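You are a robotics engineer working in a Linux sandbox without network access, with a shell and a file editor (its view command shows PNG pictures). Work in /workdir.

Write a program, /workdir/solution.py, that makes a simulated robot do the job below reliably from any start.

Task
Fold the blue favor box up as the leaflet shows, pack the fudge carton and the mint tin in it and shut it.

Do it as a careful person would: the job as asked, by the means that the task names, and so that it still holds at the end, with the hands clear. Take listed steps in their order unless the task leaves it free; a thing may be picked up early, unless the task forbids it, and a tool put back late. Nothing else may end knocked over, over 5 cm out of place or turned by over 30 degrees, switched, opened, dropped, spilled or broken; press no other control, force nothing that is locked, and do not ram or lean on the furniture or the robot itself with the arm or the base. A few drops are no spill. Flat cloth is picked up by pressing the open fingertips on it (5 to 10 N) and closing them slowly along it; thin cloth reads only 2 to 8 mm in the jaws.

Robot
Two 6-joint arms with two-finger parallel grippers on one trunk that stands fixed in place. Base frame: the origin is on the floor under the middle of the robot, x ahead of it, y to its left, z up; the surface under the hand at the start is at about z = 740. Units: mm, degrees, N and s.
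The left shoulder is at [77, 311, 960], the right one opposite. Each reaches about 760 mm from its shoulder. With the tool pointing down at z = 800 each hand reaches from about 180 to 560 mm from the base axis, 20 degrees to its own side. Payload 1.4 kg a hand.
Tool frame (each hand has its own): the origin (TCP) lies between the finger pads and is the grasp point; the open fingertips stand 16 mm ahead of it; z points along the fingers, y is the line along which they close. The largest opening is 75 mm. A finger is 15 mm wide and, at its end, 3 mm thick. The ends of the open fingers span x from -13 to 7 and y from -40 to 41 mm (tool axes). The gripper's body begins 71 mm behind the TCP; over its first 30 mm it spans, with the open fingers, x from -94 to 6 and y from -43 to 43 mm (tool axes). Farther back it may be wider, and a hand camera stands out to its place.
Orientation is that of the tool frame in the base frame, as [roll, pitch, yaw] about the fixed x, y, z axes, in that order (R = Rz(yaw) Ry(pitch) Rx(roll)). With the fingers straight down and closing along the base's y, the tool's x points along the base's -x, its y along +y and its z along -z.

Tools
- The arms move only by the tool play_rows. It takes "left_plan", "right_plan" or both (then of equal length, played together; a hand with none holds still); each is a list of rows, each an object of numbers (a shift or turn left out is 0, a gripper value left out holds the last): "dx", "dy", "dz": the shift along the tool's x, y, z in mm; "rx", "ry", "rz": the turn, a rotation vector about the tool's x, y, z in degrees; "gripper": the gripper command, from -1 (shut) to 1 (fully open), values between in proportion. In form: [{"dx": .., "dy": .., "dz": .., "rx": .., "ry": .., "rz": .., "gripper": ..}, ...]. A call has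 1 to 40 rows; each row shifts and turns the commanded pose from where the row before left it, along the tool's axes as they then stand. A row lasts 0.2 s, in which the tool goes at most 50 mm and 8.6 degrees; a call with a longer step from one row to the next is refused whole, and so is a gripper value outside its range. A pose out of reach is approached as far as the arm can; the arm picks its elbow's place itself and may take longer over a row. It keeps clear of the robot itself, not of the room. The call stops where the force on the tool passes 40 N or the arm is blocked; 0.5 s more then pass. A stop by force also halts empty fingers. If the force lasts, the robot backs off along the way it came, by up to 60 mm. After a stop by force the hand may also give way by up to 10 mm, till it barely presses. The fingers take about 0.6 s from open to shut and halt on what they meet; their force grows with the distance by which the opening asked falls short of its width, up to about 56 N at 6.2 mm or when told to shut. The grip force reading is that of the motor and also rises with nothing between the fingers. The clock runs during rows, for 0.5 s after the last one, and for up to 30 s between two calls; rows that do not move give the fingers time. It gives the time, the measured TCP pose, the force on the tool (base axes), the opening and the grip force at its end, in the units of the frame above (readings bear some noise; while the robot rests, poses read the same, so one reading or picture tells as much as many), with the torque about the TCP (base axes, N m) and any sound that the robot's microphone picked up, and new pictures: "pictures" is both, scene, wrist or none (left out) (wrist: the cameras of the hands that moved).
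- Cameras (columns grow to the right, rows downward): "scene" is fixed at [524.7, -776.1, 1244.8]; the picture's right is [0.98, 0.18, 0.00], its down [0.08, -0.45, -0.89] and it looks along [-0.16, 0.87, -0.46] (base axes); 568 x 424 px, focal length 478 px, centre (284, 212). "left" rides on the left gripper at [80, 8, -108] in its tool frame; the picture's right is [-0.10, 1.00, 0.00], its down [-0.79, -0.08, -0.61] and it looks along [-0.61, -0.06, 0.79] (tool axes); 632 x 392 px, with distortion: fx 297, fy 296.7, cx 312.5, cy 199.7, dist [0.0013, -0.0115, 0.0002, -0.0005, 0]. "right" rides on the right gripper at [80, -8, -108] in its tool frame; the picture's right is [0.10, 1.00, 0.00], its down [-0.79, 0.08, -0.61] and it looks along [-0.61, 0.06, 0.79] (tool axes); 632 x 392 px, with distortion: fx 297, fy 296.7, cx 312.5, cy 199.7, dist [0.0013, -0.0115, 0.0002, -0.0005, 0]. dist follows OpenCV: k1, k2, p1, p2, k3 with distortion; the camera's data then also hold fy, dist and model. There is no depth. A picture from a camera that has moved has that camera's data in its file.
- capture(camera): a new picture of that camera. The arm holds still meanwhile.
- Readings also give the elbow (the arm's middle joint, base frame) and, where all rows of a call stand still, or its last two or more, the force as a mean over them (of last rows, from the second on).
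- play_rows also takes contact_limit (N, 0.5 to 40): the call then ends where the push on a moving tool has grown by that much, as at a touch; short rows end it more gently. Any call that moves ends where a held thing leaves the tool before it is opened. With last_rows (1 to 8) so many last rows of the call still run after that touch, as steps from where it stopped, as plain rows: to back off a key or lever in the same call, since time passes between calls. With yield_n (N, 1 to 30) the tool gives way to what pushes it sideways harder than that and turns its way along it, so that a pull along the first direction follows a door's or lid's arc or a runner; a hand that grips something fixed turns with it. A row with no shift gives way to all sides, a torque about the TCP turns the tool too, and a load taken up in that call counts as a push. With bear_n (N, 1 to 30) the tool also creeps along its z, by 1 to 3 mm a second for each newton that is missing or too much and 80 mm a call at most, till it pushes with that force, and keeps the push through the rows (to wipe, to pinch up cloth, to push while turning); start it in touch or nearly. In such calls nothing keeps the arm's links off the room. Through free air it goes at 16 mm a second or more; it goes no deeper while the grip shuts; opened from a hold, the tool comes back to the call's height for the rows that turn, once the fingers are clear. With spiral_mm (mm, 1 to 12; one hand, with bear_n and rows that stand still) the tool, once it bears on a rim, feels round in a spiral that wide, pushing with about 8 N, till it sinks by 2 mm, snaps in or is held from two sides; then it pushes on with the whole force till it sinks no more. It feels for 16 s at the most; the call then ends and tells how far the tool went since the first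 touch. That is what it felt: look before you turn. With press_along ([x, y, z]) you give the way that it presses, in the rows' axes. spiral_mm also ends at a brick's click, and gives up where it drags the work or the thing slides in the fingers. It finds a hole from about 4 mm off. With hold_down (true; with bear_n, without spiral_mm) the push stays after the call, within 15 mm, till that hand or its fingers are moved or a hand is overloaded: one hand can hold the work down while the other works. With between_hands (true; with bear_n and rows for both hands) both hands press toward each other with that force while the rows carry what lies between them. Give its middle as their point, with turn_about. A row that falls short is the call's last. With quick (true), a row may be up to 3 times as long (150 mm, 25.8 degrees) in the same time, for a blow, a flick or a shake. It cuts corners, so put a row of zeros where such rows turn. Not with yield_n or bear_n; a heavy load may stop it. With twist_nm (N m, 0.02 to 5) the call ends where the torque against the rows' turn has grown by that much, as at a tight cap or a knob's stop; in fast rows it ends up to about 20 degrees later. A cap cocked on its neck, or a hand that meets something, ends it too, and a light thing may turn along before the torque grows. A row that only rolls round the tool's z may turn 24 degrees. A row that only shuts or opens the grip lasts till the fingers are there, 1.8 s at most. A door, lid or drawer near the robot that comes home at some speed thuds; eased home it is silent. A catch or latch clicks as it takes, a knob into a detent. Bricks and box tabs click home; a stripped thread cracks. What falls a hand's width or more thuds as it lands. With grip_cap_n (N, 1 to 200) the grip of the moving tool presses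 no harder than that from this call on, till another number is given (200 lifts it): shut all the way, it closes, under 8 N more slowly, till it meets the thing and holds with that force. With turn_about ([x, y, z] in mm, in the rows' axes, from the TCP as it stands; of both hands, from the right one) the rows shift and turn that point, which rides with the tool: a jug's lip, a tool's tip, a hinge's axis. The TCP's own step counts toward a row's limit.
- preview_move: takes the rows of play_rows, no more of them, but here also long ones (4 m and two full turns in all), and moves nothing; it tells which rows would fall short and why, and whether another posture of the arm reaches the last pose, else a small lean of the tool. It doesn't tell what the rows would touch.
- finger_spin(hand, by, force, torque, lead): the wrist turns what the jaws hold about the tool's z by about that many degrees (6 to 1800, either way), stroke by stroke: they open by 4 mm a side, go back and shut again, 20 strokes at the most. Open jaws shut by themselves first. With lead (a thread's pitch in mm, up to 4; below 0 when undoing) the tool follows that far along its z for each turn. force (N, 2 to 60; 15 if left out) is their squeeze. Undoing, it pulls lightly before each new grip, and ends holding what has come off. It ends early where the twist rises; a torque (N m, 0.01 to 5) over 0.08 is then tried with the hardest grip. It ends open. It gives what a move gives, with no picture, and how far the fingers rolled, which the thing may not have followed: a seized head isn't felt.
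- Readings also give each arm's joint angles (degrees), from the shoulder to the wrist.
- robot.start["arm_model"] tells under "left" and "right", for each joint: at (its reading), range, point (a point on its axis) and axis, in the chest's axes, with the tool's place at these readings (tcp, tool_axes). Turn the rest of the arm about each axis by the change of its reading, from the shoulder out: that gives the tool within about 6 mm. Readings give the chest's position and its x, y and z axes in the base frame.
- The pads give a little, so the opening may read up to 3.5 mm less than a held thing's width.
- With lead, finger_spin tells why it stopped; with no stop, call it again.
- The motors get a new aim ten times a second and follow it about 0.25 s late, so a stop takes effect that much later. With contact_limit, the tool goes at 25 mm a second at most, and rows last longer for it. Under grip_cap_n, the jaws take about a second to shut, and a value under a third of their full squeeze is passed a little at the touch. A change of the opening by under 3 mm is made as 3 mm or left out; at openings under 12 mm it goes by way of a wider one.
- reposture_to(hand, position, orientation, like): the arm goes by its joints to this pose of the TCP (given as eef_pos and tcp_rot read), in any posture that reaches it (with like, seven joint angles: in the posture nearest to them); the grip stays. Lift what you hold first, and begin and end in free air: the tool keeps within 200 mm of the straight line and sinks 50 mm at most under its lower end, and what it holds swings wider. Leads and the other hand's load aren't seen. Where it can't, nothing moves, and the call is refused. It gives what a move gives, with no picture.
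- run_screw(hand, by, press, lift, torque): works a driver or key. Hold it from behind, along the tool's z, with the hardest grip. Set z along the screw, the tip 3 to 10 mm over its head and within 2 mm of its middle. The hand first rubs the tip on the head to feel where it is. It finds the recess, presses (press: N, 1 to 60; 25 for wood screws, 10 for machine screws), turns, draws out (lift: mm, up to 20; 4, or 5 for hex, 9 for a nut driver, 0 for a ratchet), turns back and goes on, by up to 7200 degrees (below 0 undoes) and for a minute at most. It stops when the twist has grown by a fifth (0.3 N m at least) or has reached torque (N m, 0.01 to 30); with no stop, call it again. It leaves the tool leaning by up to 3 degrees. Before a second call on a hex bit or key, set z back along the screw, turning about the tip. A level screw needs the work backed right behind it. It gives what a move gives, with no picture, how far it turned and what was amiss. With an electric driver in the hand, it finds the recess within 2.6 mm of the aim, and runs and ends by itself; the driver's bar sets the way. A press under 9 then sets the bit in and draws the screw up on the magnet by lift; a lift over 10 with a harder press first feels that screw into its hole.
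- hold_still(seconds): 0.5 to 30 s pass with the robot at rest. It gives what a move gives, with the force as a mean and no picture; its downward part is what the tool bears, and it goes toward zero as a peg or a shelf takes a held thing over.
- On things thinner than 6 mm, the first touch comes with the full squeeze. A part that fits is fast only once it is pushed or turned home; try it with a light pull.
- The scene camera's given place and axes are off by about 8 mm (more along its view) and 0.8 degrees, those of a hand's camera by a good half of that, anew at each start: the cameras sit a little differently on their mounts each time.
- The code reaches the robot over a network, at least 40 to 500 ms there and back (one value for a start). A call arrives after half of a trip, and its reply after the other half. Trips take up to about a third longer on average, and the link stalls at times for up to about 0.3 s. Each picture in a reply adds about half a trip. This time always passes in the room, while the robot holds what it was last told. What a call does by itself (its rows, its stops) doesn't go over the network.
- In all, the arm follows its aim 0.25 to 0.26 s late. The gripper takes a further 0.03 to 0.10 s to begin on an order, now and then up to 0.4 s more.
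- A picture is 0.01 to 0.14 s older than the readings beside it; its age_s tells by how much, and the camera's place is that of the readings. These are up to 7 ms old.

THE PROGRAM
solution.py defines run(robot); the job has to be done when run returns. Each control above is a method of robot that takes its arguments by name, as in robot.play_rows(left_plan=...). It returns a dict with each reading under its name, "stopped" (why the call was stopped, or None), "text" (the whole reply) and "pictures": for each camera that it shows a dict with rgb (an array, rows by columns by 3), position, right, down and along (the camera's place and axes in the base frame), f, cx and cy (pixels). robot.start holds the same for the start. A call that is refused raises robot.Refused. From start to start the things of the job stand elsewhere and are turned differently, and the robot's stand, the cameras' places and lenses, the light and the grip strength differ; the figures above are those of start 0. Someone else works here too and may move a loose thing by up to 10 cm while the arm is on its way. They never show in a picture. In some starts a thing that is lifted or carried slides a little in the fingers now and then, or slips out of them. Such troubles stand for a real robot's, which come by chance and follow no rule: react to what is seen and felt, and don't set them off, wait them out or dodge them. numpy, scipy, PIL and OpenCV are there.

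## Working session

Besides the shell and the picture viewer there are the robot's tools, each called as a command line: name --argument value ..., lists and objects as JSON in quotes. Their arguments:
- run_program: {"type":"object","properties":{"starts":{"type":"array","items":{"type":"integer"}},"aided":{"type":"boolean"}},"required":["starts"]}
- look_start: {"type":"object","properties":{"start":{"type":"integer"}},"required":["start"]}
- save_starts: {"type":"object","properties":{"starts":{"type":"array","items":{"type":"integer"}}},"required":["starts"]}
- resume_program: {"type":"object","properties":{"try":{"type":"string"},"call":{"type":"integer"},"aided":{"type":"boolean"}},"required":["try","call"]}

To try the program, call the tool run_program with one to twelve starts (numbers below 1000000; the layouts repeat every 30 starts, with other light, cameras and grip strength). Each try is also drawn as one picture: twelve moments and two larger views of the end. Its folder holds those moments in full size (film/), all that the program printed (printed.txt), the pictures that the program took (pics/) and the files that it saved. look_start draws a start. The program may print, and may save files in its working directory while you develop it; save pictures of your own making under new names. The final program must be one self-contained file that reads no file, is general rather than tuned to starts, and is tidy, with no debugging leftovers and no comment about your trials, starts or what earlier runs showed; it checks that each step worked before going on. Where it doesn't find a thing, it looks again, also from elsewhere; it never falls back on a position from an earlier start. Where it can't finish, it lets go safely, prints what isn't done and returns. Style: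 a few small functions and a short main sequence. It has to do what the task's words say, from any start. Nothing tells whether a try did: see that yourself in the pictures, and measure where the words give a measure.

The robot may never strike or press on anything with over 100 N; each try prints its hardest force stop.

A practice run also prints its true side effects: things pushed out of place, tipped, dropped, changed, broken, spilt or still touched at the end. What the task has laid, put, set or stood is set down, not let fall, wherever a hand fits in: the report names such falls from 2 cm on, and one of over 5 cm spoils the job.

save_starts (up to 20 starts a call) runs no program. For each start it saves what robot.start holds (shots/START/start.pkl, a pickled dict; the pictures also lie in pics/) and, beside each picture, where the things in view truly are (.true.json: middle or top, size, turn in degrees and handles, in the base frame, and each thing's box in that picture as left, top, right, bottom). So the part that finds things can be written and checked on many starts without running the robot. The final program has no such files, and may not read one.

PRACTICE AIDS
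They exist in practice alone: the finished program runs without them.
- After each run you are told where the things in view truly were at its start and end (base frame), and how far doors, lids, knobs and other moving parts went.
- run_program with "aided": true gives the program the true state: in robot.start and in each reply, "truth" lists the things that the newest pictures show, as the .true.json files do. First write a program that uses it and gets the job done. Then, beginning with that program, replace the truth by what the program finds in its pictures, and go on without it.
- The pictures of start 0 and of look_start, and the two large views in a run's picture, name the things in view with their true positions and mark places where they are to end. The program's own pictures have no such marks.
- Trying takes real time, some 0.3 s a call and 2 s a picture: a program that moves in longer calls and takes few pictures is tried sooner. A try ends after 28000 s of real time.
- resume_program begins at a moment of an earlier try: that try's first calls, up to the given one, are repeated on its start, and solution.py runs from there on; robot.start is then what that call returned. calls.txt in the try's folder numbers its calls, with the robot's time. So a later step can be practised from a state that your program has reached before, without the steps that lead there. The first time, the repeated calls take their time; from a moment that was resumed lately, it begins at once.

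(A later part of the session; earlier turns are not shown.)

```bash
cd /workdir; ls; wc -l src/*.py; cat build.sh; cat dev.py
```

```text
body.py
build.sh
cal0.py
cal1.py
core.py
cov.py
d1.py
d2.py
d3.py
d4.py
d5.py
dev.py
dev0.py
dry.py
dry2.py
fit0.py
kc.py
kin.py
lg.sh
lg2.sh
lib0.py
lib1.py
lib2.py
mk.sh
mont.py
pics
runs
shots
solution.py
src
start0
steps.py
sub.py
t.py
t10.py
t11.py
t12.py
t13.py
t2.py
t3.py
t4.py
t5.py
t6.py
t7.py
t8.py
t9.py
tf.py
tf2.py
tm.py
tm2.py
tr.py
ts.py
tsc.py
tv.py
v
   66 src/a_base.py
   90 src/b_card.py
  140 src/c_arm.py
  242 src/d_sight.py
  141 src/e_rig.py
  185 src/f_prep.py
  229 src/g_fold.py
  107 src/h_shut.py
   54 src/i_main.py
 1254 total
#!/bin/bash
# build.sh 'python settings' [run step [as step]]
cd /workdir; cat src/*.py dev.py > solution.py; echo "$1" >> solution.py
if [ -n "$2" ]; then f=$(ls runs/$2*/mark_$3.pkl); echo "RESUME=list(pickle.loads(base64.b64decode('$(base64 -w0 $f)'))); RESUME[0]=${4:-$3}" >> solution.py
python3 - <<PY
import pickle
exec(open('tr.py').read().split("if __name__")[0])
m=pickle.load(open('$f','rb')); print('resume','$(dirname $f)',m[1])
if 'gains' not in m[2][0]:
    st=pickle.load(open('shots/%s/start.pkl'%'$(dirname $f)'.split('start')[1],'rb')); open('solution.py','a').write('GAINS=%r\n'%{s:Arm(st,s).gains.tolist() for s in SIDES})
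else: open('solution.py','a').write("GAINS=dict(left=0,right=0)\n")
PY
fi
python3 -c "exec(open('solution.py').read())"


# ======== dev hooks
import pickle, base64, sys, time, traceback
np.set_printoptions(precision=0, suppress=True, linewidth=200)
def log(*a): open('log.txt','a').write(' '.join(map(str,a))+'\n')
TRUTH={}; CALLS=[0]; REC=[]; NOW=[0]; PICS=[0]; STEP=[0]; VERB=0; STOP=None; RESUME=None; KEEP=0; TRIES=9
def short(n): return ''.join(w[0] for w in n.split()) if ' ' in n else n
def caller():
    fr=sys._getframe(2)
    while fr.f_code.co_name in('move','travel','hover','grip','withdraw','play','learn','wait','survey','_move','<listcomp>'): fr=fr.f_back
    return fr
_take=Rig.take
def take(self,reply):
    for a in self.arms: a.F=np.array(reply[a.side+'_ft_force'])
    CALLS[0]+=1; NOW[0]=reply['time']; PICS[0]+=bool(reply.get('pictures'))
    TRUTH.update({t['name'].replace('blue favor box','').strip() or 'box':t for t in reply.get('truth',[])})
    for k in reply['text'].splitlines():
        if 'heard' in k or 'out of reach' in k: log('   !',k[:150])
    if reply['stopped']: log('   ! stop',reply['stopped'][:200])
    return _take(self,reply)
Rig.take=take
def truepose():
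    b=TRUTH.get('box'); return b and np.array([*b['centre'][:2],b['yaw']-90])
_learn=Rig.learn
def learn(self,views,moved,folded=(),least=.55):
    if KEEP: REC.append(dict(views=[(v.lens,v.arm.side,v.joints,v.mount) for v in views],moved=moved,folded=list(folded),state=self.sight.state.copy(),cov=self.sight.covariance.copy(),truth=dict(TRUTH),call=CALLS[0]))
    t0=time.process_time(); ok=_learn(self,views,moved,folded,least); s=self.sight; t=truepose(); txt=''
    if t is not None:
        d=s.state[:3]-t; d[2]=wrap(d[2]); txt=f'err {d} '
        txt+=' '.join(f'{short(n)}={s[n]:.0f}/{TRUTH[n]["now"]:.0f}' for n in NAMES if n in TRUTH and 'now' in TRUTH[n] and (n in folded or abs(s[n]-TRUTH[n]['now'])>4))
    else: txt=' '.join(f'{short(n)}={s[n]:.0f}' for n in folded)
    if VERB or not ok or folded or s.match<.62: log(f'  #{CALLS[0]} {caller().f_code.co_name}',"".join(v.arm.side[0] for v in views),'ok' if ok else 'FAIL',f'{s.match:.2f}',s.state[:3],txt,f'{time.process_time()-t0:.0f}s')
    return ok
Rig.learn=learn
_mv=Rig.move
def _move(self,paths,*a,**k):
    _mv(self,paths,*a,**k)
    if VERB>1:
        fr=caller(); f=fr.f_locals.get('frame'); name=fr.f_code.co_name
        if VERB>2 or name in WATCH:
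            log(f'    {CALLS[0]} {name}:{fr.f_lineno-fr.f_code.co_firstlineno}',*[f'{a.side[0]}{f.where(a) if f else a.pose()[0]} d{(a.pose()[0]-a.goal.point)@(f.place()[1] if f else np.eye(3))} w{a.width:.0f} F{a.F@(f.place()[1] if f else np.eye(3))}' for a in paths],
                *[f'{short(n)}={TRUTH[n]["now"]:.0f}' for n in SHOW if n in TRUTH and changed(n)])
Rig.move=_move
WATCH=(); SHOW=NAMES[1:]; LAST={}
def changed(n):
    v=TRUTH[n].get('now',0)
    if abs(v-LAST.get(n,0))<1.5: return False
    LAST[n]=v; return True
_attempt=attempt
class Done(BaseException): pass
def attempt(rig,what,step,tries=4):
    STEP[0]+=1
    if RESUME and STEP[0]<RESUME[0]: return
    pickle.dump((STEP[0],CALLS[0],[a.__dict__ for a in rig.arms],rig.sight.state,rig.sight.covariance,TRUTH),open(f'mark_{STEP[0]}.pkl','wb'))
    if STOP and STEP[0]>STOP: raise Done
    log(f'== {STEP[0]} {what} call {CALLS[0]} t {NOW[0]:.0f}')
    _attempt(rig,what,step,min(tries,TRIES))
_recover=Rig.recover
def recover(self):
    e=sys.exc_info(); log(f'  TROUBLE #{CALLS[0]}',e[1],[f'{t.name}:{t.lineno}' for t in traceback.extract_tb(e[2])[1:-1]]); _recover(self)
Rig.recover=recover
_init=Rig.__init__
def init(self,robot):
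    if not RESUME: return _init(self,robot)
    self.robot,self.sight,self.clicks,self.extra=robot,Sight(),0,Counter()
    self.left,self.right=self.arms=[Arm.__new__(Arm),Arm.__new__(Arm)]
    for a,d in zip(self.arms,RESUME[2]): a.__dict__=d
    for a in self.arms: a.__dict__.setdefault('gains',np.array(GAINS[a.side]))
    CALLS[0]=RESUME[1]; self.sight.state,self.sight.covariance=RESUME[3:5]; TRUTH.update(RESUME[5])
Rig.__init__=init
Way.__reduce__=lambda s:(tuple,(tuple(s),))
_run=run
def run(robot):
    if RESUME:
        for d in RESUME[2]: d['goal']=Way(*d['goal'])
    try: _run(robot)
    except Done: pass
    finally:
        log('END call',CALLS[0],'t',NOW[0],'pics',PICS[0])
        if KEEP: pickle.dump(REC,open('rec.pkl','wb'))
```

```bash
cd /workdir; cat src/a_base.py src/b_card.py src/c_arm.py
```

```text
"""Folds the blue favor box, packs the fudge carton and the mint tin in it and shuts it.

Units are mm, degrees and N. The card is followed with the hand cameras, whose pictures also
calibrate the arms. Folded card springs back, so each crease is bent well past its angle and held.
"""
import re
from collections import Counter, namedtuple
from contextlib import suppress
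from itertools import product

import cv2
import numpy as np
from scipy.ndimage import binary_fill_holes, map_coordinates
from scipy.spatial.transform import Rotation

X, Y, Z = np.eye(3)
ZERO = np.zeros(3)
DOWN = np.diag([-1., 1, -1])  # the tool's axes with the fingers straight down
TIP = np.array([0, 0, 16.])  # between the fingertips, in tool axes
TABLE = 740.
SIDES = {'left': 1, 'right': -1}


class Failed(Exception):
    """A step did not go as it should."""


# ---------------------------------------------------------------- geometry

def cos(angle):
    return np.cos(np.radians(angle))


def sin(angle):
    return np.sin(np.radians(angle))


def wrap(angle, period=360):
    return (angle + period / 2) % period - period / 2


def heading(vector):
    return np.degrees(np.arctan2(vector[1], vector[0]))


def unit(vectors):
    return vectors / (np.linalg.norm(vectors, axis=-1, keepdims=True) + 1e-12)


def rot(axis, angle):
    x, y, z = axis
    cross = np.array([[0, -z, y], [z, 0, -x], [-y, x, 0]])
    return np.eye(3) + sin(angle) * cross + (1 - cos(angle)) * cross @ cross


def turned(vector):
    return rot(unit(vector), np.linalg.norm(vector))


def rotvec(matrix):
    return Rotation.from_matrix(matrix).as_rotvec(degrees=True)


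def between(start, end, count):
    return np.linspace(start, end, count + 1)[1:]


# ---------------------------------------------------------------- the card

def across(u0, u1, v0, v1=None):
    return [(u0, -v0), (u1, -(v1 or v0)), (u1, v1 or v0), (u0, v0)]


# Each panel's parent and outline on the flat blank: u runs from the base's middle toward the front
# wall, v along that wall. The edge from the last corner to the first is the panel's hinge.
OUTLINES = {
    'base': (None, across(-61.5, 61.5, 86.5)),
    'front wall': ('base', across(61.5, 112.75, 86.5)),
    'wall top': ('front wall', across(112.75, 119.6, 83)),
    'inner wall': ('wall top', across(119.6, 168, 82.5)),
    'back wall': ('base', across(-61.5, -112.5, 86)),
    'lid': ('back wall', across(-112.5, -225.6, 82)),
    'lid flap': ('lid', across(-225.6, -270, 79, 66)),
    **{f'{side} {name}': (parent.format(side), [(u, -sign * v) for u, v in corners])
       for side, sign in SIDES.items() for name, parent, corners in (
           ('side', 'base', [(-58, 86.5), (-58, 137.8), (58, 137.8), (58, 86.5)]),
           ('front ear', '{} side', [(58, 88.5), (118, 88.5), (118, 126), (100, 136), (58, 136)]),
           ('back ear', '{} side', [(-58, 88.5), (-116, 88.5), (-116, 126), (-98, 136), (-58, 136)]),
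           ('lid wing', 'lid', [(-115, 82), (-126, 100), (-145, 116), (-168, 126.5), (-203, 126.5), (-219, 82)]),
           ('tab', 'inner wall', [(160, 32), (171, 32), (171, 65), (160, 65)]))}}
NAMES = list(OUTLINES)


class Card:
    """The blank as hinged slabs, 3 mm thick, with sample points on their rims and faces."""

    def __init__(self):
        self.planes = np.tile([0, 0, 1, 1.5], (len(NAMES), 8, 1))
        self.planes[:, 1, 2] = -1
        self.corners = [np.c_[corners, np.zeros(len(corners))] for _, corners in OUTLINES.values()]
        edges = []
        for i, ends in enumerate(self.corners):
            for k, (a, b) in enumerate(zip(np.roll(ends, 1, 0), ends), 2):
                out = unit(np.cross(b - a, Z))
                out *= np.sign(out @ (a - ends.mean(0)))
                self.planes[i, k] = *out, out @ a
                edges.append((i, k, a, b, out))
        self.hinges = [(a, np.cross(Z, out)) for _, k, a, _, out in edges if k == 2]
        self.blue, rims = np.ones((len(NAMES), 8), bool), []
        for i, k, a, b, out in edges:
            self.blue[i, k] = self.covers((a + b) / 2 + out).any()  # cut edges show the brown core
            slit = not self.blue[i, k] and self.covers((a + b) / 2 + 4 * out).any()
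            count = 0 if slit else int(np.linalg.norm(b - a) / 7)
            rims += [(i, *(a + (b - a) * (j + .5) / count + z * Z), *unit(b - a))
                     for j in range(count) for z in (-1.5, 1.5)]
        self.rims = np.array(rims)
        self.faces = np.array([(i, u, v, 0.) for u in range(-262, 172, 14) for v in range(-132, 133, 22)
                               for i in np.flatnonzero(self.covers([u, v, 0], 4))])

    def carried(self, name):
        """The numbers of a panel and of all that hang on it."""
        return sum((self.carried(child) for child in NAMES if OUTLINES[child][0] == name), [NAMES.index(name)])

    def covers(self, point, margin=0):
        return (self.planes[..., :3] @ point + margin * (self.planes[..., 2] == 0) <= self.planes[..., 3]).all(1)

    def places(self, pose, angles):
        """Every panel's turn and shift, for the box's x, y and heading and its hinge angles."""
        turns, shifts = [rot(Z, pose[2])], [np.array([pose[0], pose[1], TABLE + 1.5])]
        for name, (point, axis), angle in list(zip(NAMES, self.hinges, angles))[1:]:
            parent = NAMES.index(OUTLINES[name][0])
            turns.append(turns[parent] @ rot(axis, angle))
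            shifts.append(shifts[parent] + (turns[parent] - turns[-1]) @ point)
        return np.array(turns), np.array(shifts)

    @staticmethod
    def put(samples, places):
        panel = samples[:, 0].astype(int)
        return np.einsum('nij,nj->ni', places[0][panel], samples[:, 1:4]) + places[1][panel]

    def cast(self, eye, rays, places):
        """How far each ray goes to the card, and whether it meets blue there."""
        normals = self.planes[..., :3] @ places[0].transpose(0, 2, 1)
        room = self.planes[..., 3] - np.einsum('pkj,pj->pk', normals, eye - places[1])
        slope = (rays @ normals.reshape(-1, 3).T).reshape(len(rays), *room.shape) + 1e-12
        reach = room / slope
        entries = np.where(slope < 0, reach, 0)
        depth = entries.max(2)
        depth[(depth >= np.where(slope > 0, reach, np.inf).min(2))] = np.inf
        ray, panel = np.arange(len(rays)), depth.argmin(1)
        depth = depth[ray, panel]
        return depth, self.blue[panel, entries[ray, panel].argmax(1)] & np.isfinite(depth)


CARD = Card()


# ---------------------------------------------------------------- the arms

# A waypoint: a point of the tool, the tool's axes, the force to push with, the jaws' opening.
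Way = namedtuple('Way', 'point axes force opening', defaults=(ZERO, None))


class Arm:
    """One arm's kinematics. Its commands lead the soft joints by their friction and their give."""
    STIFFNESS = np.radians([80, 80, 80, 10, 10, 10])  # N m per degree
    FRICTION = np.array([.35, 1.5, .9, 1.5, 1.2, .8])  # degrees by which each joint trails
    SAG = np.array([0, 0, .1, -.5, 0, 0])
    BACKLASH = np.array([.15, .06, .03, .08, .08, .06])

    def __init__(self, start, side):
        model, joints = start['arm_model'][side], [0, 1, 3, 4, 5, 6]
        chest, chest_axes = np.array(start['chest position']), np.array(start['chest axes'])
        self.side, self.sign = side, SIDES[side]
        self.home, self.range = np.array(model['at'])[joints], np.array(model['range'])[joints]
        self.pivots = np.array(model['point'])[joints] @ chest_axes + chest
        self.axes = unit(np.array(model['axis'])[joints] @ chest_axes)
        self.tcp = np.array(model['tcp']) @ chest_axes + chest
        self.tool = Rotation.from_matrix((np.array(model['tool_axes']) @ chest_axes).T).as_matrix()
        self.errors, self.lag, self.way = np.zeros(12), np.zeros((2, 6)), np.zeros(6)
        self.point, self.opening = TIP, 75
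        rgb = start['pictures'][side]['rgb'].astype(float)
        wood = rgb[(rgb[..., 0] > 1.15 * rgb[..., 2]) & (rgb[..., 0] > 70)]
        self.gains = [165, 140, 105] / np.median(wood, 0)  # the table gives the camera's white balance
        self.read(start)
        self.restart()

    def read(self, reply):
        self.joints = np.delete(reply[self.side + '_joint angles'], 2)
        self.width = reply[self.side + '_width']
        axes = Rotation.from_euler('xyz', reply[self.side + '_tcp_rot'], degrees=True).as_matrix()
        self.reading = np.array(reply[self.side + '_eef_pos']), axes

    def restart(self):
        """Takes up the commands from where the arm is, as the robot does after a stop."""
        self.sent, self.goal = self.reading, Way(*self.pose())
        self.wanted, self.anchor, self.command = (self.joints.copy() for _ in range(3))

    def chain(self, joints, errors=np.zeros(12)):
        """The TCP, the tool's axes and each joint's pivot and axis, given the joints' and the foot's errors."""
        turn, pivots, axes = turned(errors[9:]), [], []
        shift = errors[6:9] + self.pivots[0] - turn @ self.pivots[0]
        for pivot, axis, angle in zip(self.pivots, self.axes, joints + errors[:6] - self.home):
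            pivots.append(turn @ pivot + shift)
            axes.append(turn @ axis)
            turn = turn @ rot(axis, angle)
            shift = pivots[-1] - turn @ pivot
        return turn @ self.tcp + shift, turn @ self.tool, np.array(pivots), np.array(axes)

    def pose(self):
        tcp, tool = self.chain(self.joints - self.BACKLASH * self.way, self.errors)[:2]
        return tcp + tool @ self.point, tool

    def use(self, point):
        """Waypoints refer to this point of the tool from now on."""
        self.goal = self.goal._replace(point=self.goal.point + self.goal.axes @ (point - self.point))
        self.point = np.array(point, float)

    def solve(self, way, joints):
        """The joint readings nearest to these that reach the waypoint, and the miss."""
        low, high = self.range[:, 0] + [5, 5, 12, 4, 4, 3], self.range[:, 1] - 4
        for _ in range(40):
            tcp, tool, pivots, axes = self.chain(joints - self.BACKLASH * self.way, self.errors)
            miss = np.r_[(way.point - way.axes @ self.point - tcp) / 200, np.radians(rotvec(way.axes @ tool.T))]
            if np.linalg.norm(miss) < 2e-4:
                break
            jacobian = np.c_[np.cross(axes, tcp - pivots) / 200, axes].T
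            step = jacobian.T @ np.linalg.solve(jacobian @ jacobian.T + 1e-3 * np.eye(6), miss)
            joints = np.clip(joints + np.degrees(step) / max(1, 2 * np.abs(step).max()), low, high)
        return joints, 200 * np.linalg.norm(miss)

    def margin(self, way):
        """How many degrees the joints keep from their limits at a waypoint."""
        bearing = heading(way.point - self.pivots[0])
        roll = np.clip(self.sign * wrap(heading(-way.axes[:, 0]) - bearing), -110, 110)
        joints, miss = self.solve(way, np.array([-self.sign * bearing, 45, 80, 60, 90, roll]))
        return min(*(joints - self.range[:, 0]), *(self.range[:, 1] - joints), joints[2] - 20) - miss

    def eased(self, way):
        """The waypoint, with the fingers leaning outward if it is hard to reach."""
        axis = unit(np.cross(way.point - self.pivots[0], Z))
        leaning = (way._replace(axes=rot(axis, lean) @ way.axes) for lean in range(0, 29, 4))
        return next((way for way in leaning if self.margin(way) > 10), way)

    def lead(self):
        friction = self.FRICTION.copy()
        friction[1] = .35 + .0037 * np.hypot(*(self.goal.point - self.pivots[0])[:2])
        return self.SAG + friction * self.way + np.where(self.way > 0, self.lag[1], self.lag[0])

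    def count(self, way, speed, turn):
        """The number of rows to a waypoint; the table is met slowly."""
        shift = way.point - self.goal.point
        return int(np.ceil(max(1, np.linalg.norm(shift) / speed, -shift[2] / 4 * (way.point[2] < TABLE + 8),
                               np.linalg.norm(rotvec(self.goal.axes.T @ way.axes)) / turn,
                               np.linalg.norm(way.force - self.goal.force) / 3)))

    def advance(self, way, share):
        """Takes the goal a share of the way on; gives the joint command and the opening."""
        point, axes, force, _ = self.goal
        self.goal = Way(point + (way.point - point) * share, axes @ turned(rotvec(axes.T @ way.axes) * share),
                        force + (way.force - force) * share)
        self.wanted, miss = self.solve(self.goal, self.wanted)
        if miss > 8:
            raise Failed(f'the {self.side} hand cannot reach {self.goal.point.round()}')
        moved = np.abs(self.wanted - self.anchor) > .12
        self.way[moved], self.anchor[moved] = np.sign(self.wanted - self.anchor)[moved], self.wanted[moved]
        tcp, tool, pivots, axes = self.chain(self.wanted)
        torques = np.cross(axes, tcp + tool @ self.point - pivots) @ self.goal.force / 1000
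        self.command = self.wanted + self.lead() + torques / self.STIFFNESS
        if way.opening is None:
            return self.command, None
        self.opening += (way.opening - self.opening) * share
        return self.command, self.opening

    def nudge(self):
        """Learns from where the joints came to rest in free air, and commands what is missing."""
        miss, before = self.wanted - self.joints, self.lead()
        used = (self.way > 0).astype(int), np.arange(6)
        self.lag[used] = np.clip(self.lag[used] + miss, -self.FRICTION, self.FRICTION)
        short = np.abs(miss) > [.15, .15, .15, .3, .3, .6]
        self.way[short], self.anchor = np.sign(miss[short]), self.wanted.copy()
        self.command = self.command + np.where(short, self.lead() - before, 0)
        return self.command, None

    def rows(self, command, opening):
        """The rows that take the commanded pose to that of these joint angles."""
        point, axes = self.sent
        self.sent = self.chain(np.clip(command, self.range[:, 0] + 1, self.range[:, 1] - 1))[:2]
        shift, turn = self.sent[0] - point, rotvec(axes.T @ self.sent[1])
        count = int(np.ceil(max(1, np.linalg.norm(shift) / 49, np.linalg.norm(turn) / 8.5)))
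        steps = [np.r_[shift @ axes @ turned(turn * i / count), turn] / count for i in range(count)]
        rows = [dict(zip(('dx', 'dy', 'dz', 'rx', 'ry', 'rz'), step.tolist())) for step in steps]
        if opening is not None:
            rows[-1]['gripper'] = float(np.clip(opening / 37.5 - 1, -1, 1))
        return rows
```

```bash
cd /workdir; cat src/d_sight.py src/e_rig.py
```

```text
# ---------------------------------------------------------------- sight

LABELS = {'mint tin': (50, 50, 78), 'fudge carton': (55, 36, 95)}  # length, width, per cent of that rectangle


class View:
    """One picture, with its colours sorted and the camera's place."""

    def __init__(self, picture, arm):
        self.lens, self.arm, self.joints = picture, arm, arm.joints - arm.BACKLASH * arm.way
        self.rgb = cv2.GaussianBlur(np.float32(picture['rgb'] * arm.gains), (0, 0), .7)
        self.contrast = self.rgb[..., 2] - self.rgb[..., 0]
        self.blue = self.contrast / (self.rgb[..., 2] + self.rgb[..., 0] + 30)
        grey = (self.blue < .14) & ((self.blue > -.1) | (self.rgb[..., 0] < 60))
        grey = cv2.morphologyEx(np.uint8(grey), cv2.MORPH_OPEN, np.ones((7, 7)))
        self.hidden = cv2.dilate(grey, np.ones((7, 7))).astype(np.float32)  # the robot, mostly
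        self.cover = np.where(self.blue > .2, 1, self.hidden - 1)
        axes = Rotation.from_matrix(np.array([picture[k] for k in ('right', 'down', 'along')]).T).as_matrix()
        tcp, tool = arm.reading
        self.mount = (picture['position'] - tcp) @ tool, tool.T @ axes

    def aim(self, errors):
        """Places the camera, given the errors of the arm and of the camera's mount."""
        self.tcp, self.tool = self.arm.chain(self.joints, errors[:12])[:2]
        self.eye = self.tcp + self.tool @ (self.mount[0] + errors[12:15])
        self.axes = self.tool @ turned(errors[15:]) @ self.mount[1]

    def project(self, points):
        local, lens = (points - self.eye) @ self.axes, self.lens
        x, y = np.moveaxis(local[..., :2] / np.maximum(local[..., 2:], 1e-3), -1, 0)
        k1, k2, p1, p2, k3 = lens.get('dist', [0] * 5)
        r2 = np.minimum(x * x + y * y, 2.5)
        scale = 1 + r2 * (k1 + r2 * (k2 + r2 * k3))
        x, y = x * scale + 2 * p1 * x * y + p2 * (r2 + 2 * x * x), y * scale + 2 * p2 * x * y + p1 * (r2 + 2 * y * y)
        return np.stack([lens['f'] * x + lens['cx'], lens.get('fy', lens['f']) * y + lens['cy']], -1)

    @staticmethod
    def sample(image, pixels, outside=0., order=1):
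        return map_coordinates(image, [pixels[..., 1], pixels[..., 0]], order=order, cval=outside)

    def overlap(self, places):
        """How many pixels within the card's outline are blue, less those that show the table."""
        mask = np.zeros(self.cover.shape, np.uint8)
        for corners, turn, shift in zip(CARD.corners, *places):
            cv2.fillConvexPoly(mask, np.int32(8 * self.project(corners @ turn.T + shift).clip(-2e3, 2e3)), 1, shift=3)
        return self.cover[mask > 0].sum()

    def edges(self, rims, places, reach):
        """The rim samples at which blue should end in this picture, and where it does so nearby.

        Gives those samples, their pixels, the direction out of the blue and the offset (or nan)."""
        points = CARD.put(rims, places)
        shown = self.sample(self.hidden, self.project(points), 1) == 0
        rims, points = rims[shown], points[shown]
        rays, distance = unit(points - self.eye), np.linalg.norm(points - self.eye, axis=1)
        along = np.einsum('nij,nj->ni', places[0][rims[:, 0].astype(int)], rims[:, 4:])
        aside = unit(np.cross(rays, along)) * 1.2 / self.lens['f']
        (depth1, blue1), (depth2, blue2) = (CARD.cast(self.eye, rays + k * aside, places) for k in (1, -1))
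        shown = (blue1 != blue2) & (CARD.cast(self.eye, rays, places)[0] > distance - 2)
        pixels = self.project(points[shown])
        out = unit(self.project(self.eye + (rays + aside * np.where(blue1, -1, 1)[:, None])[shown]) - pixels)
        steps = np.arange(-reach - 2, reach + 2.1, .5)
        line = pixels[:, None] + steps[:, None] * out[:, None]
        blue, contrast = self.sample(self.blue, line), self.sample(self.contrast, line)
        drop = contrast[:, 2:-6] - contrast[:, 6:-2]
        valid = (blue[:, :-8] > .2) & (blue[:, :-8] - blue[:, 7:-1] > .17) & (drop > 8)
        valid &= self.sample(self.hidden, line[:, 8:], 1) == 0
        best = (valid * drop * np.exp(-(steps[4:-4] / reach) ** 2)).argmax(1)
        weights = np.maximum(drop, 1e-3) ** 4 * (np.abs(np.arange(drop.shape[1]) - best[:, None]) <= 3)
        offsets = np.where(valid.any(1), weights @ steps[4:-4] / weights.sum(1), np.nan)
        return rims[shown], pixels, out, offsets

    def support(self, rims, places, reach):
        """The length of the rims that show in the picture, less that of those that should and don't."""
        _, pixels, _, offsets = self.edges(rims, places, reach)
        crowd = np.exp(-np.sum((pixels[:, None] - pixels) ** 2, 2) / 128).sum(1)
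        return 2.5 * np.sum((np.nan_to_num(np.exp(-2 * (offsets / reach) ** 2)) - .4) / crowd)

    def find(self, name):
        """At how many levels of brightness a thing's printed label shows, and its x, y and heading."""
        grid = np.stack(np.meshgrid(np.arange(150., 720), np.arange(-640, 640), [TABLE + 19]), -1)[:, :, 0]
        pixels, disc = self.project(grid), cv2.getStructuringElement(cv2.MORPH_ELLIPSE, (9, 9))
        white, blue = np.float32(self.sample(self.rgb.min(2), pixels)), self.sample(self.blue, pixels)
        paper, found = cv2.morphologyEx(white, cv2.MORPH_CLOSE, disc), []
        for level in np.geomspace(50, 245, 36):
            pale = cv2.morphologyEx(np.uint8(paper > level), cv2.MORPH_OPEN, disc)
            for contour in cv2.findContours(pale, cv2.RETR_LIST, cv2.CHAIN_APPROX_SIMPLE)[0]:
                middle, size, angle = cv2.minAreaRect(contour)
                shape = max(size) + 1, min(size) + 1, 100 * cv2.contourArea(contour) / (np.prod(size) + 1)
                if np.abs(np.subtract(shape, LABELS[name])) @ [1, 1, .5] < 14:
                    label, angle = cv2.drawContours(0 * pale, [contour], 0, 1, -1) > 0, angle + 90 * (size[0] < size[1])
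                    ends = self.sample(blue, middle + np.outer([-36, 36], [cos(angle), sin(angle)])) - blue[label].mean()
                    if np.mean(white[label] < .88 * paper[label]) > .1 and abs(blue[label].mean()) < .22:
                        found += [(*(grid[0, 0, :2] + middle), angle)] * int(name == 'mint tin' or ends.max() < -.12)
        return max([(0, 0, 0, 0)] + [(sum(np.hypot(x - a, y - b) < 4 for a, b, _ in found), x, y, angle)
                                     for x, y, angle in found])


class Sight:
    """A running estimate of the box's place, its hinge angles and the errors of both arms."""
    POSE, ANGLES = slice(0, 3), slice(3, 3 + len(NAMES))
    # For each arm: the errors of its joints, foot and camera mount, then what the posture adds to the joints'.
    ERRORS = dict(zip(SIDES, ANGLES.stop + np.arange(48).reshape(2, 24)))
    LASTING = [1, 1.2, 1.2, 3, 1.5, 2.5, 10, 3, 3, .5, .8, .1, 5, 4, 6, .4, .4, .4]
    PASSING = [.1, .12, .12, .25, .25, .3]

    def __init__(self):
        spread = np.r_[300, 300, 90, np.ones(len(NAMES)), (self.LASTING + self.PASSING) * 2]
        self.state, self.covariance = np.zeros(len(spread)), np.diag(spread ** 2)
        self.random = np.random.default_rng(0)

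    def __getitem__(self, name):
        return self.state[3 + NAMES.index(name)]

    def __setitem__(self, name, angle):
        self.state[3 + NAMES.index(name)] = angle

    def doubt(self, name):
        return np.sqrt(self.covariance.diagonal()[3 + NAMES.index(name)])

    def forget(self, indices, spread):
        self.covariance[indices], self.covariance[:, indices] = 0, 0
        self.covariance[indices, indices] = np.square(spread)

    def loosen(self, views, moved):
        """Allows for what has changed since the last pictures."""
        self.covariance[self.POSE, self.POSE] += np.diag([moved, moved, moved / 3]) ** 2
        self.forget(np.arange(3, self.ANGLES.stop), np.clip(np.abs(self.state[self.ANGLES]) / 2, .2, 6))
        for view in views:
            passing = self.ERRORS[view.arm.side][18:]
            self.state[passing] = 0
            self.forget(passing, self.PASSING)

    def errors(self, state, arm):
        errors = state[self.ERRORS[arm.side]]
        return np.r_[errors[:6] + errors[18:], errors[6:18]]

    def arrange(self, state, views):
        for view in views:
            view.aim(self.errors(state, view.arm))
        return CARD.places(state[self.POSE], state[self.ANGLES])

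    def search(self, views, around, spread):
        """The state whose place of the box, within a spread, best covers the blue in the pictures."""
        self.arrange(self.state, views)
        u, v, z = CARD.put(CARD.faces, CARD.places(ZERO, self.state[self.ANGLES])).T
        poses = around + self.random.uniform(-1, 1, (20 * spread[0] + 500, 3)) * spread
        for step in (20, 12, 7, 4, 2):
            x, y, turn = poses.T[..., None]
            points = np.stack([x + u * cos(turn) - v * sin(turn), y + u * sin(turn) + v * cos(turn), z + 0 * x], -1)
            scores = sum(view.sample(view.cover, view.project(points), order=0).sum(1) for view in views)
            best = poses[np.argsort(-scores)[:40]]
            poses = np.r_[best, np.repeat(best, 15, 0) + self.random.normal(0, step, (600, 3)) * [1, 1, .4]]
        return np.r_[best[0], self.state[3:]]

    def scan(self, state, views, names):
        """The angles of a chain of hinges that the pictures bear out best; a third one bends with the second."""
        indices, state = [3 + NAMES.index(name) for name in names], state.copy()
        rims = CARD.rims[np.isin(CARD.rims[:, 0], CARD.carried(names[0]))]

        def chain(angles):
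            first = min(angles[0], 91) if 'wall' in names[0] else angles[0]  # the ears stop the end walls
            return np.array([first, angles[1], max(angles[1], 60 * ('lid' in names))])[:len(names)]

        def score(angles, reach):
            state[indices] = chain(angles)
            places = self.arrange(state, views)
            surprise = np.abs(state - self.state)[indices].sum() / 30
            return sum(view.support(rims, places, reach) + view.overlap(places) / 20 for view in views) - surprise
        grid = np.arange(-50 if 'ear' in names[0] else 0, 112, 6. if names[1:] else 2.)
        tried = [np.array([first, second]) for first in grid for second in (grid if names[1:] else [0])]
        for reach in (9, 6, 4, 3):
            best = sorted(tried, key=lambda angles: -score(angles, reach))[:6]
            tried = best + [angles + self.random.normal(0, reach * .5, 2) for angles in best * 6]
        return chain(best[0])

    def settle(self, state, misses, noise):
        """One Gauss-Newton step toward the likeliest state; gives it and its covariance."""
        miss = misses(state)
        slopes = np.array([misses(state + step) - miss for step in np.eye(len(state)) * .01]).T / .01
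        weights = 1 / (noise ** 2 + 4 * miss ** 2)
        known = np.linalg.inv(self.covariance)
        covariance = np.linalg.inv(slopes.T * weights @ slopes + known)
        return state - covariance @ (slopes.T @ (weights * miss) + known @ (state - self.state)), covariance

    def fit(self, state, views, reaches):
        """Draws the model onto the pictures' edges; gives it, its covariance and the share that matches."""
        for reach in reaches:
            places = self.arrange(state, views)
            found = [view.edges(CARD.rims, places, reach) for view in views]
            offsets = np.concatenate([edge[3] for edge in found])

            def misses(trial):
                places = self.arrange(trial, views)
                moves = [np.sum((view.project(CARD.put(rims, places)) - pixels) * out, 1)
                         for view, (rims, pixels, out, _) in zip(views, found)]
                return (np.concatenate(moves) - offsets)[np.isfinite(offsets)]
            state, covariance = self.settle(state, misses, .5 + reach / 2)
        return state, covariance, np.sum(np.abs(offsets) < 1.5) / (len(offsets) + 10)

    def guesses(self, views):
        """States from which to start a fit, in rounds that trust the last estimate less and less."""
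        yield [self.state, self.search(views, self.state[self.POSE], (40, 40, 12))]
        yield [self.search(views, (430, 0, turn), (200, 350, 30)) for turn in range(0, 360, 60)]

    def observe(self, views, moved, folded=(), least=.55):
        """Updates the estimate from pictures; folded names the hinges whose angles are in doubt."""
        self.loosen(views, moved)
        for guesses in self.guesses(views):
            state = max((self.fit(guess, views, (24, 14, 8, 4)) for guess in guesses), key=lambda fit: fit[2])[0]
            if folded:
                indices = [3 + NAMES.index(name) for name in folded]
                self.state[indices] = state[indices] = self.scan(state, views, list(folded))
                self.forget(indices, 6)
            if np.abs(state - self.state)[self.POSE].max() > 25:
                self.state[self.POSE] = state[self.POSE]
                self.forget([0, 1, 2], [30, 30, 10])
            state, covariance, self.match = self.fit(state, views, (8, 4, 3))
            if self.match > least:
                self.state, self.covariance = state, covariance
                return True
        return False

    def sight_fingers(self, views):
        """Calibrates a camera's mount by the open fingertips, which stay dark in all of its pictures."""
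        view, light = views[0], np.max([view.rgb for view in views], axis=(0, 3))

        def tips(state):
            self.arrange(state, [view])
            return view.project(view.tcp + np.array([[5.2, -39.6, 15.5], [5.2, 39.6, 15.5]]) @ view.tool.T)
        seen = []
        for left, top in np.round(tips(self.state) - 25).astype(int):
            window = cv2.resize(light[top:top + 60, left:left + 50], None, fx=4, fy=4, interpolation=cv2.INTER_CUBIC)
            dark = window < (np.percentile(window, 5) + np.median(window[:60])) / 2
            labels, stats = cv2.connectedComponentsWithStats(np.uint8(dark))[1:3]
            rows, columns = np.nonzero(labels == 1 + stats[1:, cv2.CC_STAT_AREA].argmax())
            seen.append((left - .4 + columns[rows < rows.min() + 6].mean() / 4, top - .5 + rows.min() / 4))
        state = self.state
        for noise in (20, 5, 1, .4):
            state, covariance = self.settle(state, lambda trial: (tips(trial) - seen).ravel(), noise)
        self.state, self.covariance = state, covariance

# ---------------------------------------------------------------- the robot

# The left hand's x, y, height, heading and pitch for looking over the table.
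LOOKOUTS = (385, 150, 180, -70, -5), (330, 340, 160, 0, 8), (430, 330, 160, 0, -5), (460, 190, 150, 10, -20)


class Rig:
    """Moves both arms through waypoints and keeps the estimate of the box up to date."""

    def __init__(self, robot):
        self.robot, self.sight, self.clicks, self.extra = robot, Sight(), 0, Counter()
        self.left, self.right = self.arms = [Arm(robot.start, side) for side in SIDES]

    def take(self, reply):
        for arm in self.arms:
            arm.read(reply)
        self.clicks += sum(line.count('click') for line in reply['text'].splitlines() if 'heard' in line)
        return reply

    def play(self, ticks, **options):
        """Plays ticks, each of which gives some arms a joint command and an opening."""
        arms, done = {arm for tick in ticks for arm in tick}, 0
        while done < len(ticks):
            plans, origins = {arm: [] for arm in arms}, []
            while done < len(ticks) and len(origins) < 32:
                for arm, order in ticks[done].items():
                    plans[arm] += arm.rows(*order)
                origins += [done] * max(1, max(map(len, plans.values())) - len(origins))
                for rows in plans.values():
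                    rows += [{'dx': 0.} for _ in range(len(origins) - len(rows))]
                done += 1
            reply = self.take(self.robot.play_rows(**{a.side + '_plan': p for a, p in plans.items()}, **options))
            stop = reply['stopped'] or 'out of reach' in reply['text'] and 'a hand could not follow its path'
            if stop and 'left the tool' in stop:  # the caller checks what it holds; the rest is played again
                row = re.search(r'row (\d+)', stop)
                done, arms = origins[min(int(row[1]), len(origins)) - 1 if row else -1], self.arms
                for arm in arms:
                    arm.sent = arm.reading
                    ticks[done][arm] = next((t[arm] for t in ticks[done::-1] if arm in t), (arm.command, None))
            elif stop:
                for arm in self.arms:
                    arm.restart()
                raise Failed(stop)

    def move(self, paths, speed=20, turn=6, rest=1, fix=0):
        """Takes each arm through its waypoints at so many mm and degrees a row; fix trims the end."""
        ticks = []
        for stage in range(max(map(len, paths.values()))):
            ways = {arm: path[stage] for arm, path in paths.items() if stage < len(path)}
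            count = max(arm.count(way, speed, turn) for arm, way in ways.items())
            ticks += [{arm: arm.advance(way, 1 / left) for arm, way in ways.items()} for left in range(count, 0, -1)]
        self.play(ticks + [{} for _ in range(rest)])
        for _ in range(fix):
            self.play([{arm: arm.nudge() for arm in paths}, {}])

    def travel(self, paths, **options):
        paths = {arm: [arm.eased(way) for way in path] for arm, path in paths.items()}
        self.move(paths, **{'speed': 40, 'turn': 8, 'rest': 0, **options})

    def grip(self, arm, opening, **options):
        arm.opening = opening
        self.play([{arm: (arm.command, opening)}, {}, {}], **options)

    def wait(self, seconds):
        self.take(self.robot.hold_still(seconds=seconds))

    def views(self, arms):
        still = {arm.side + '_plan': [{'dx': 0.}] for arm in arms}
        pictures = self.take(self.robot.play_rows(**still, pictures='wrist'))['pictures']
        views = [View(pictures[arm.side], arm) for arm in arms]
        self.sight.arrange(self.sight.state, views)
        return views

    def learn(self, views, moved, folded=(), least=.55):
        seen = self.sight.observe(views, moved, folded, least)
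        for arm in self.arms:
            arm.errors = self.sight.errors(self.sight.state, arm)[:12]
        return seen

    def hover(self, paths):
        """Goes near the card and corrects, by a close look, where the hands stand to it."""
        self.travel(paths, rest=1)
        before = self.sight.state[:3].copy()
        if not self.learn(self.views(list(paths)), 2, least=.4) or np.abs(self.sight.state[:3] - before).max() > 12:
            raise Failed('the box is not where it was')

    def withdraw(self, arms, height=110):
        """Stops pushing, draws the fingers back along their length and lifts them."""
        paths = {}
        for arm in arms:
            point, axes = arm.goal[:2]
            back = point - axes[:, 2] * np.clip(TABLE + height - point[2], 0, 50)
            top = arm.eased(Way(np.r_[back[:2], max(back[2], TABLE + height)], axes))
            paths[arm] = [Way(point, axes), Way(back, axes), top]
        self.move(paths, speed=15, rest=0)

    def make_room(self, arm):
        """Parks the other hand."""
        self.travel({other: [Way(np.array([300, other.sign * 330, TABLE + 150]), DOWN)]
                     for other in self.arms if other is not arm})

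    def overlook(self, x, y, z, swing, pitch, middle=0):
        """Takes both hands above the table, as mirror images about y = middle, and gives their pictures."""
        for arm in self.arms:
            arm.use(TIP)
        self.travel({arm: [Way(np.array([x, middle + arm.sign * y, TABLE + z]),
                               rot(Z, arm.sign * swing) @ rot(Y, pitch) @ DOWN)]
                     for arm in self.arms}, rest=1)
        return self.views(self.arms)

    def survey(self, folded=()):
        """Finds the box's place and the named hinges' angles from above."""
        first = [*folded, 'base'][0]
        faces = CARD.faces[np.isin(CARD.faces[:, 0], CARD.carried(first))]
        middle = CARD.put(faces, self.sight.arrange(self.sight.state, []))[:, 1].mean().clip(-130, 130)
        views = []
        for place in (*LOOKOUTS[0], middle), *LOOKOUTS[1:], LOOKOUTS[0]:
            views += self.overlook(*place)
            if not self.learn(views, 15, folded):
                views = []
            elif self.sight.doubt(first) < 4 or len(views) > 2:
                return
        raise Failed('the box is not to be seen')

    def recover(self):
        """Lets go, backs away and gives both arms a known commanded pose again."""
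        for arm in self.arms:
            arm.restart()
            self.grip(arm, min(arm.width + 12, 75), grip_cap_n=200)
        for arm in self.arms:
            with suppress(Failed):
                self.withdraw([arm])
        for arm in self.arms:
            point, axes = arm.reading
            angles = Rotation.from_matrix(axes).as_euler('xyz', degrees=True)
            with suppress(self.robot.Refused):
                self.take(self.robot.reposture_to(hand=arm.side, position=point.tolist(), orientation=angles.tolist(),
                                                  like=np.insert(arm.joints, 2, 0).tolist()))
            arm.restart()
            arm.sent = point, axes
```

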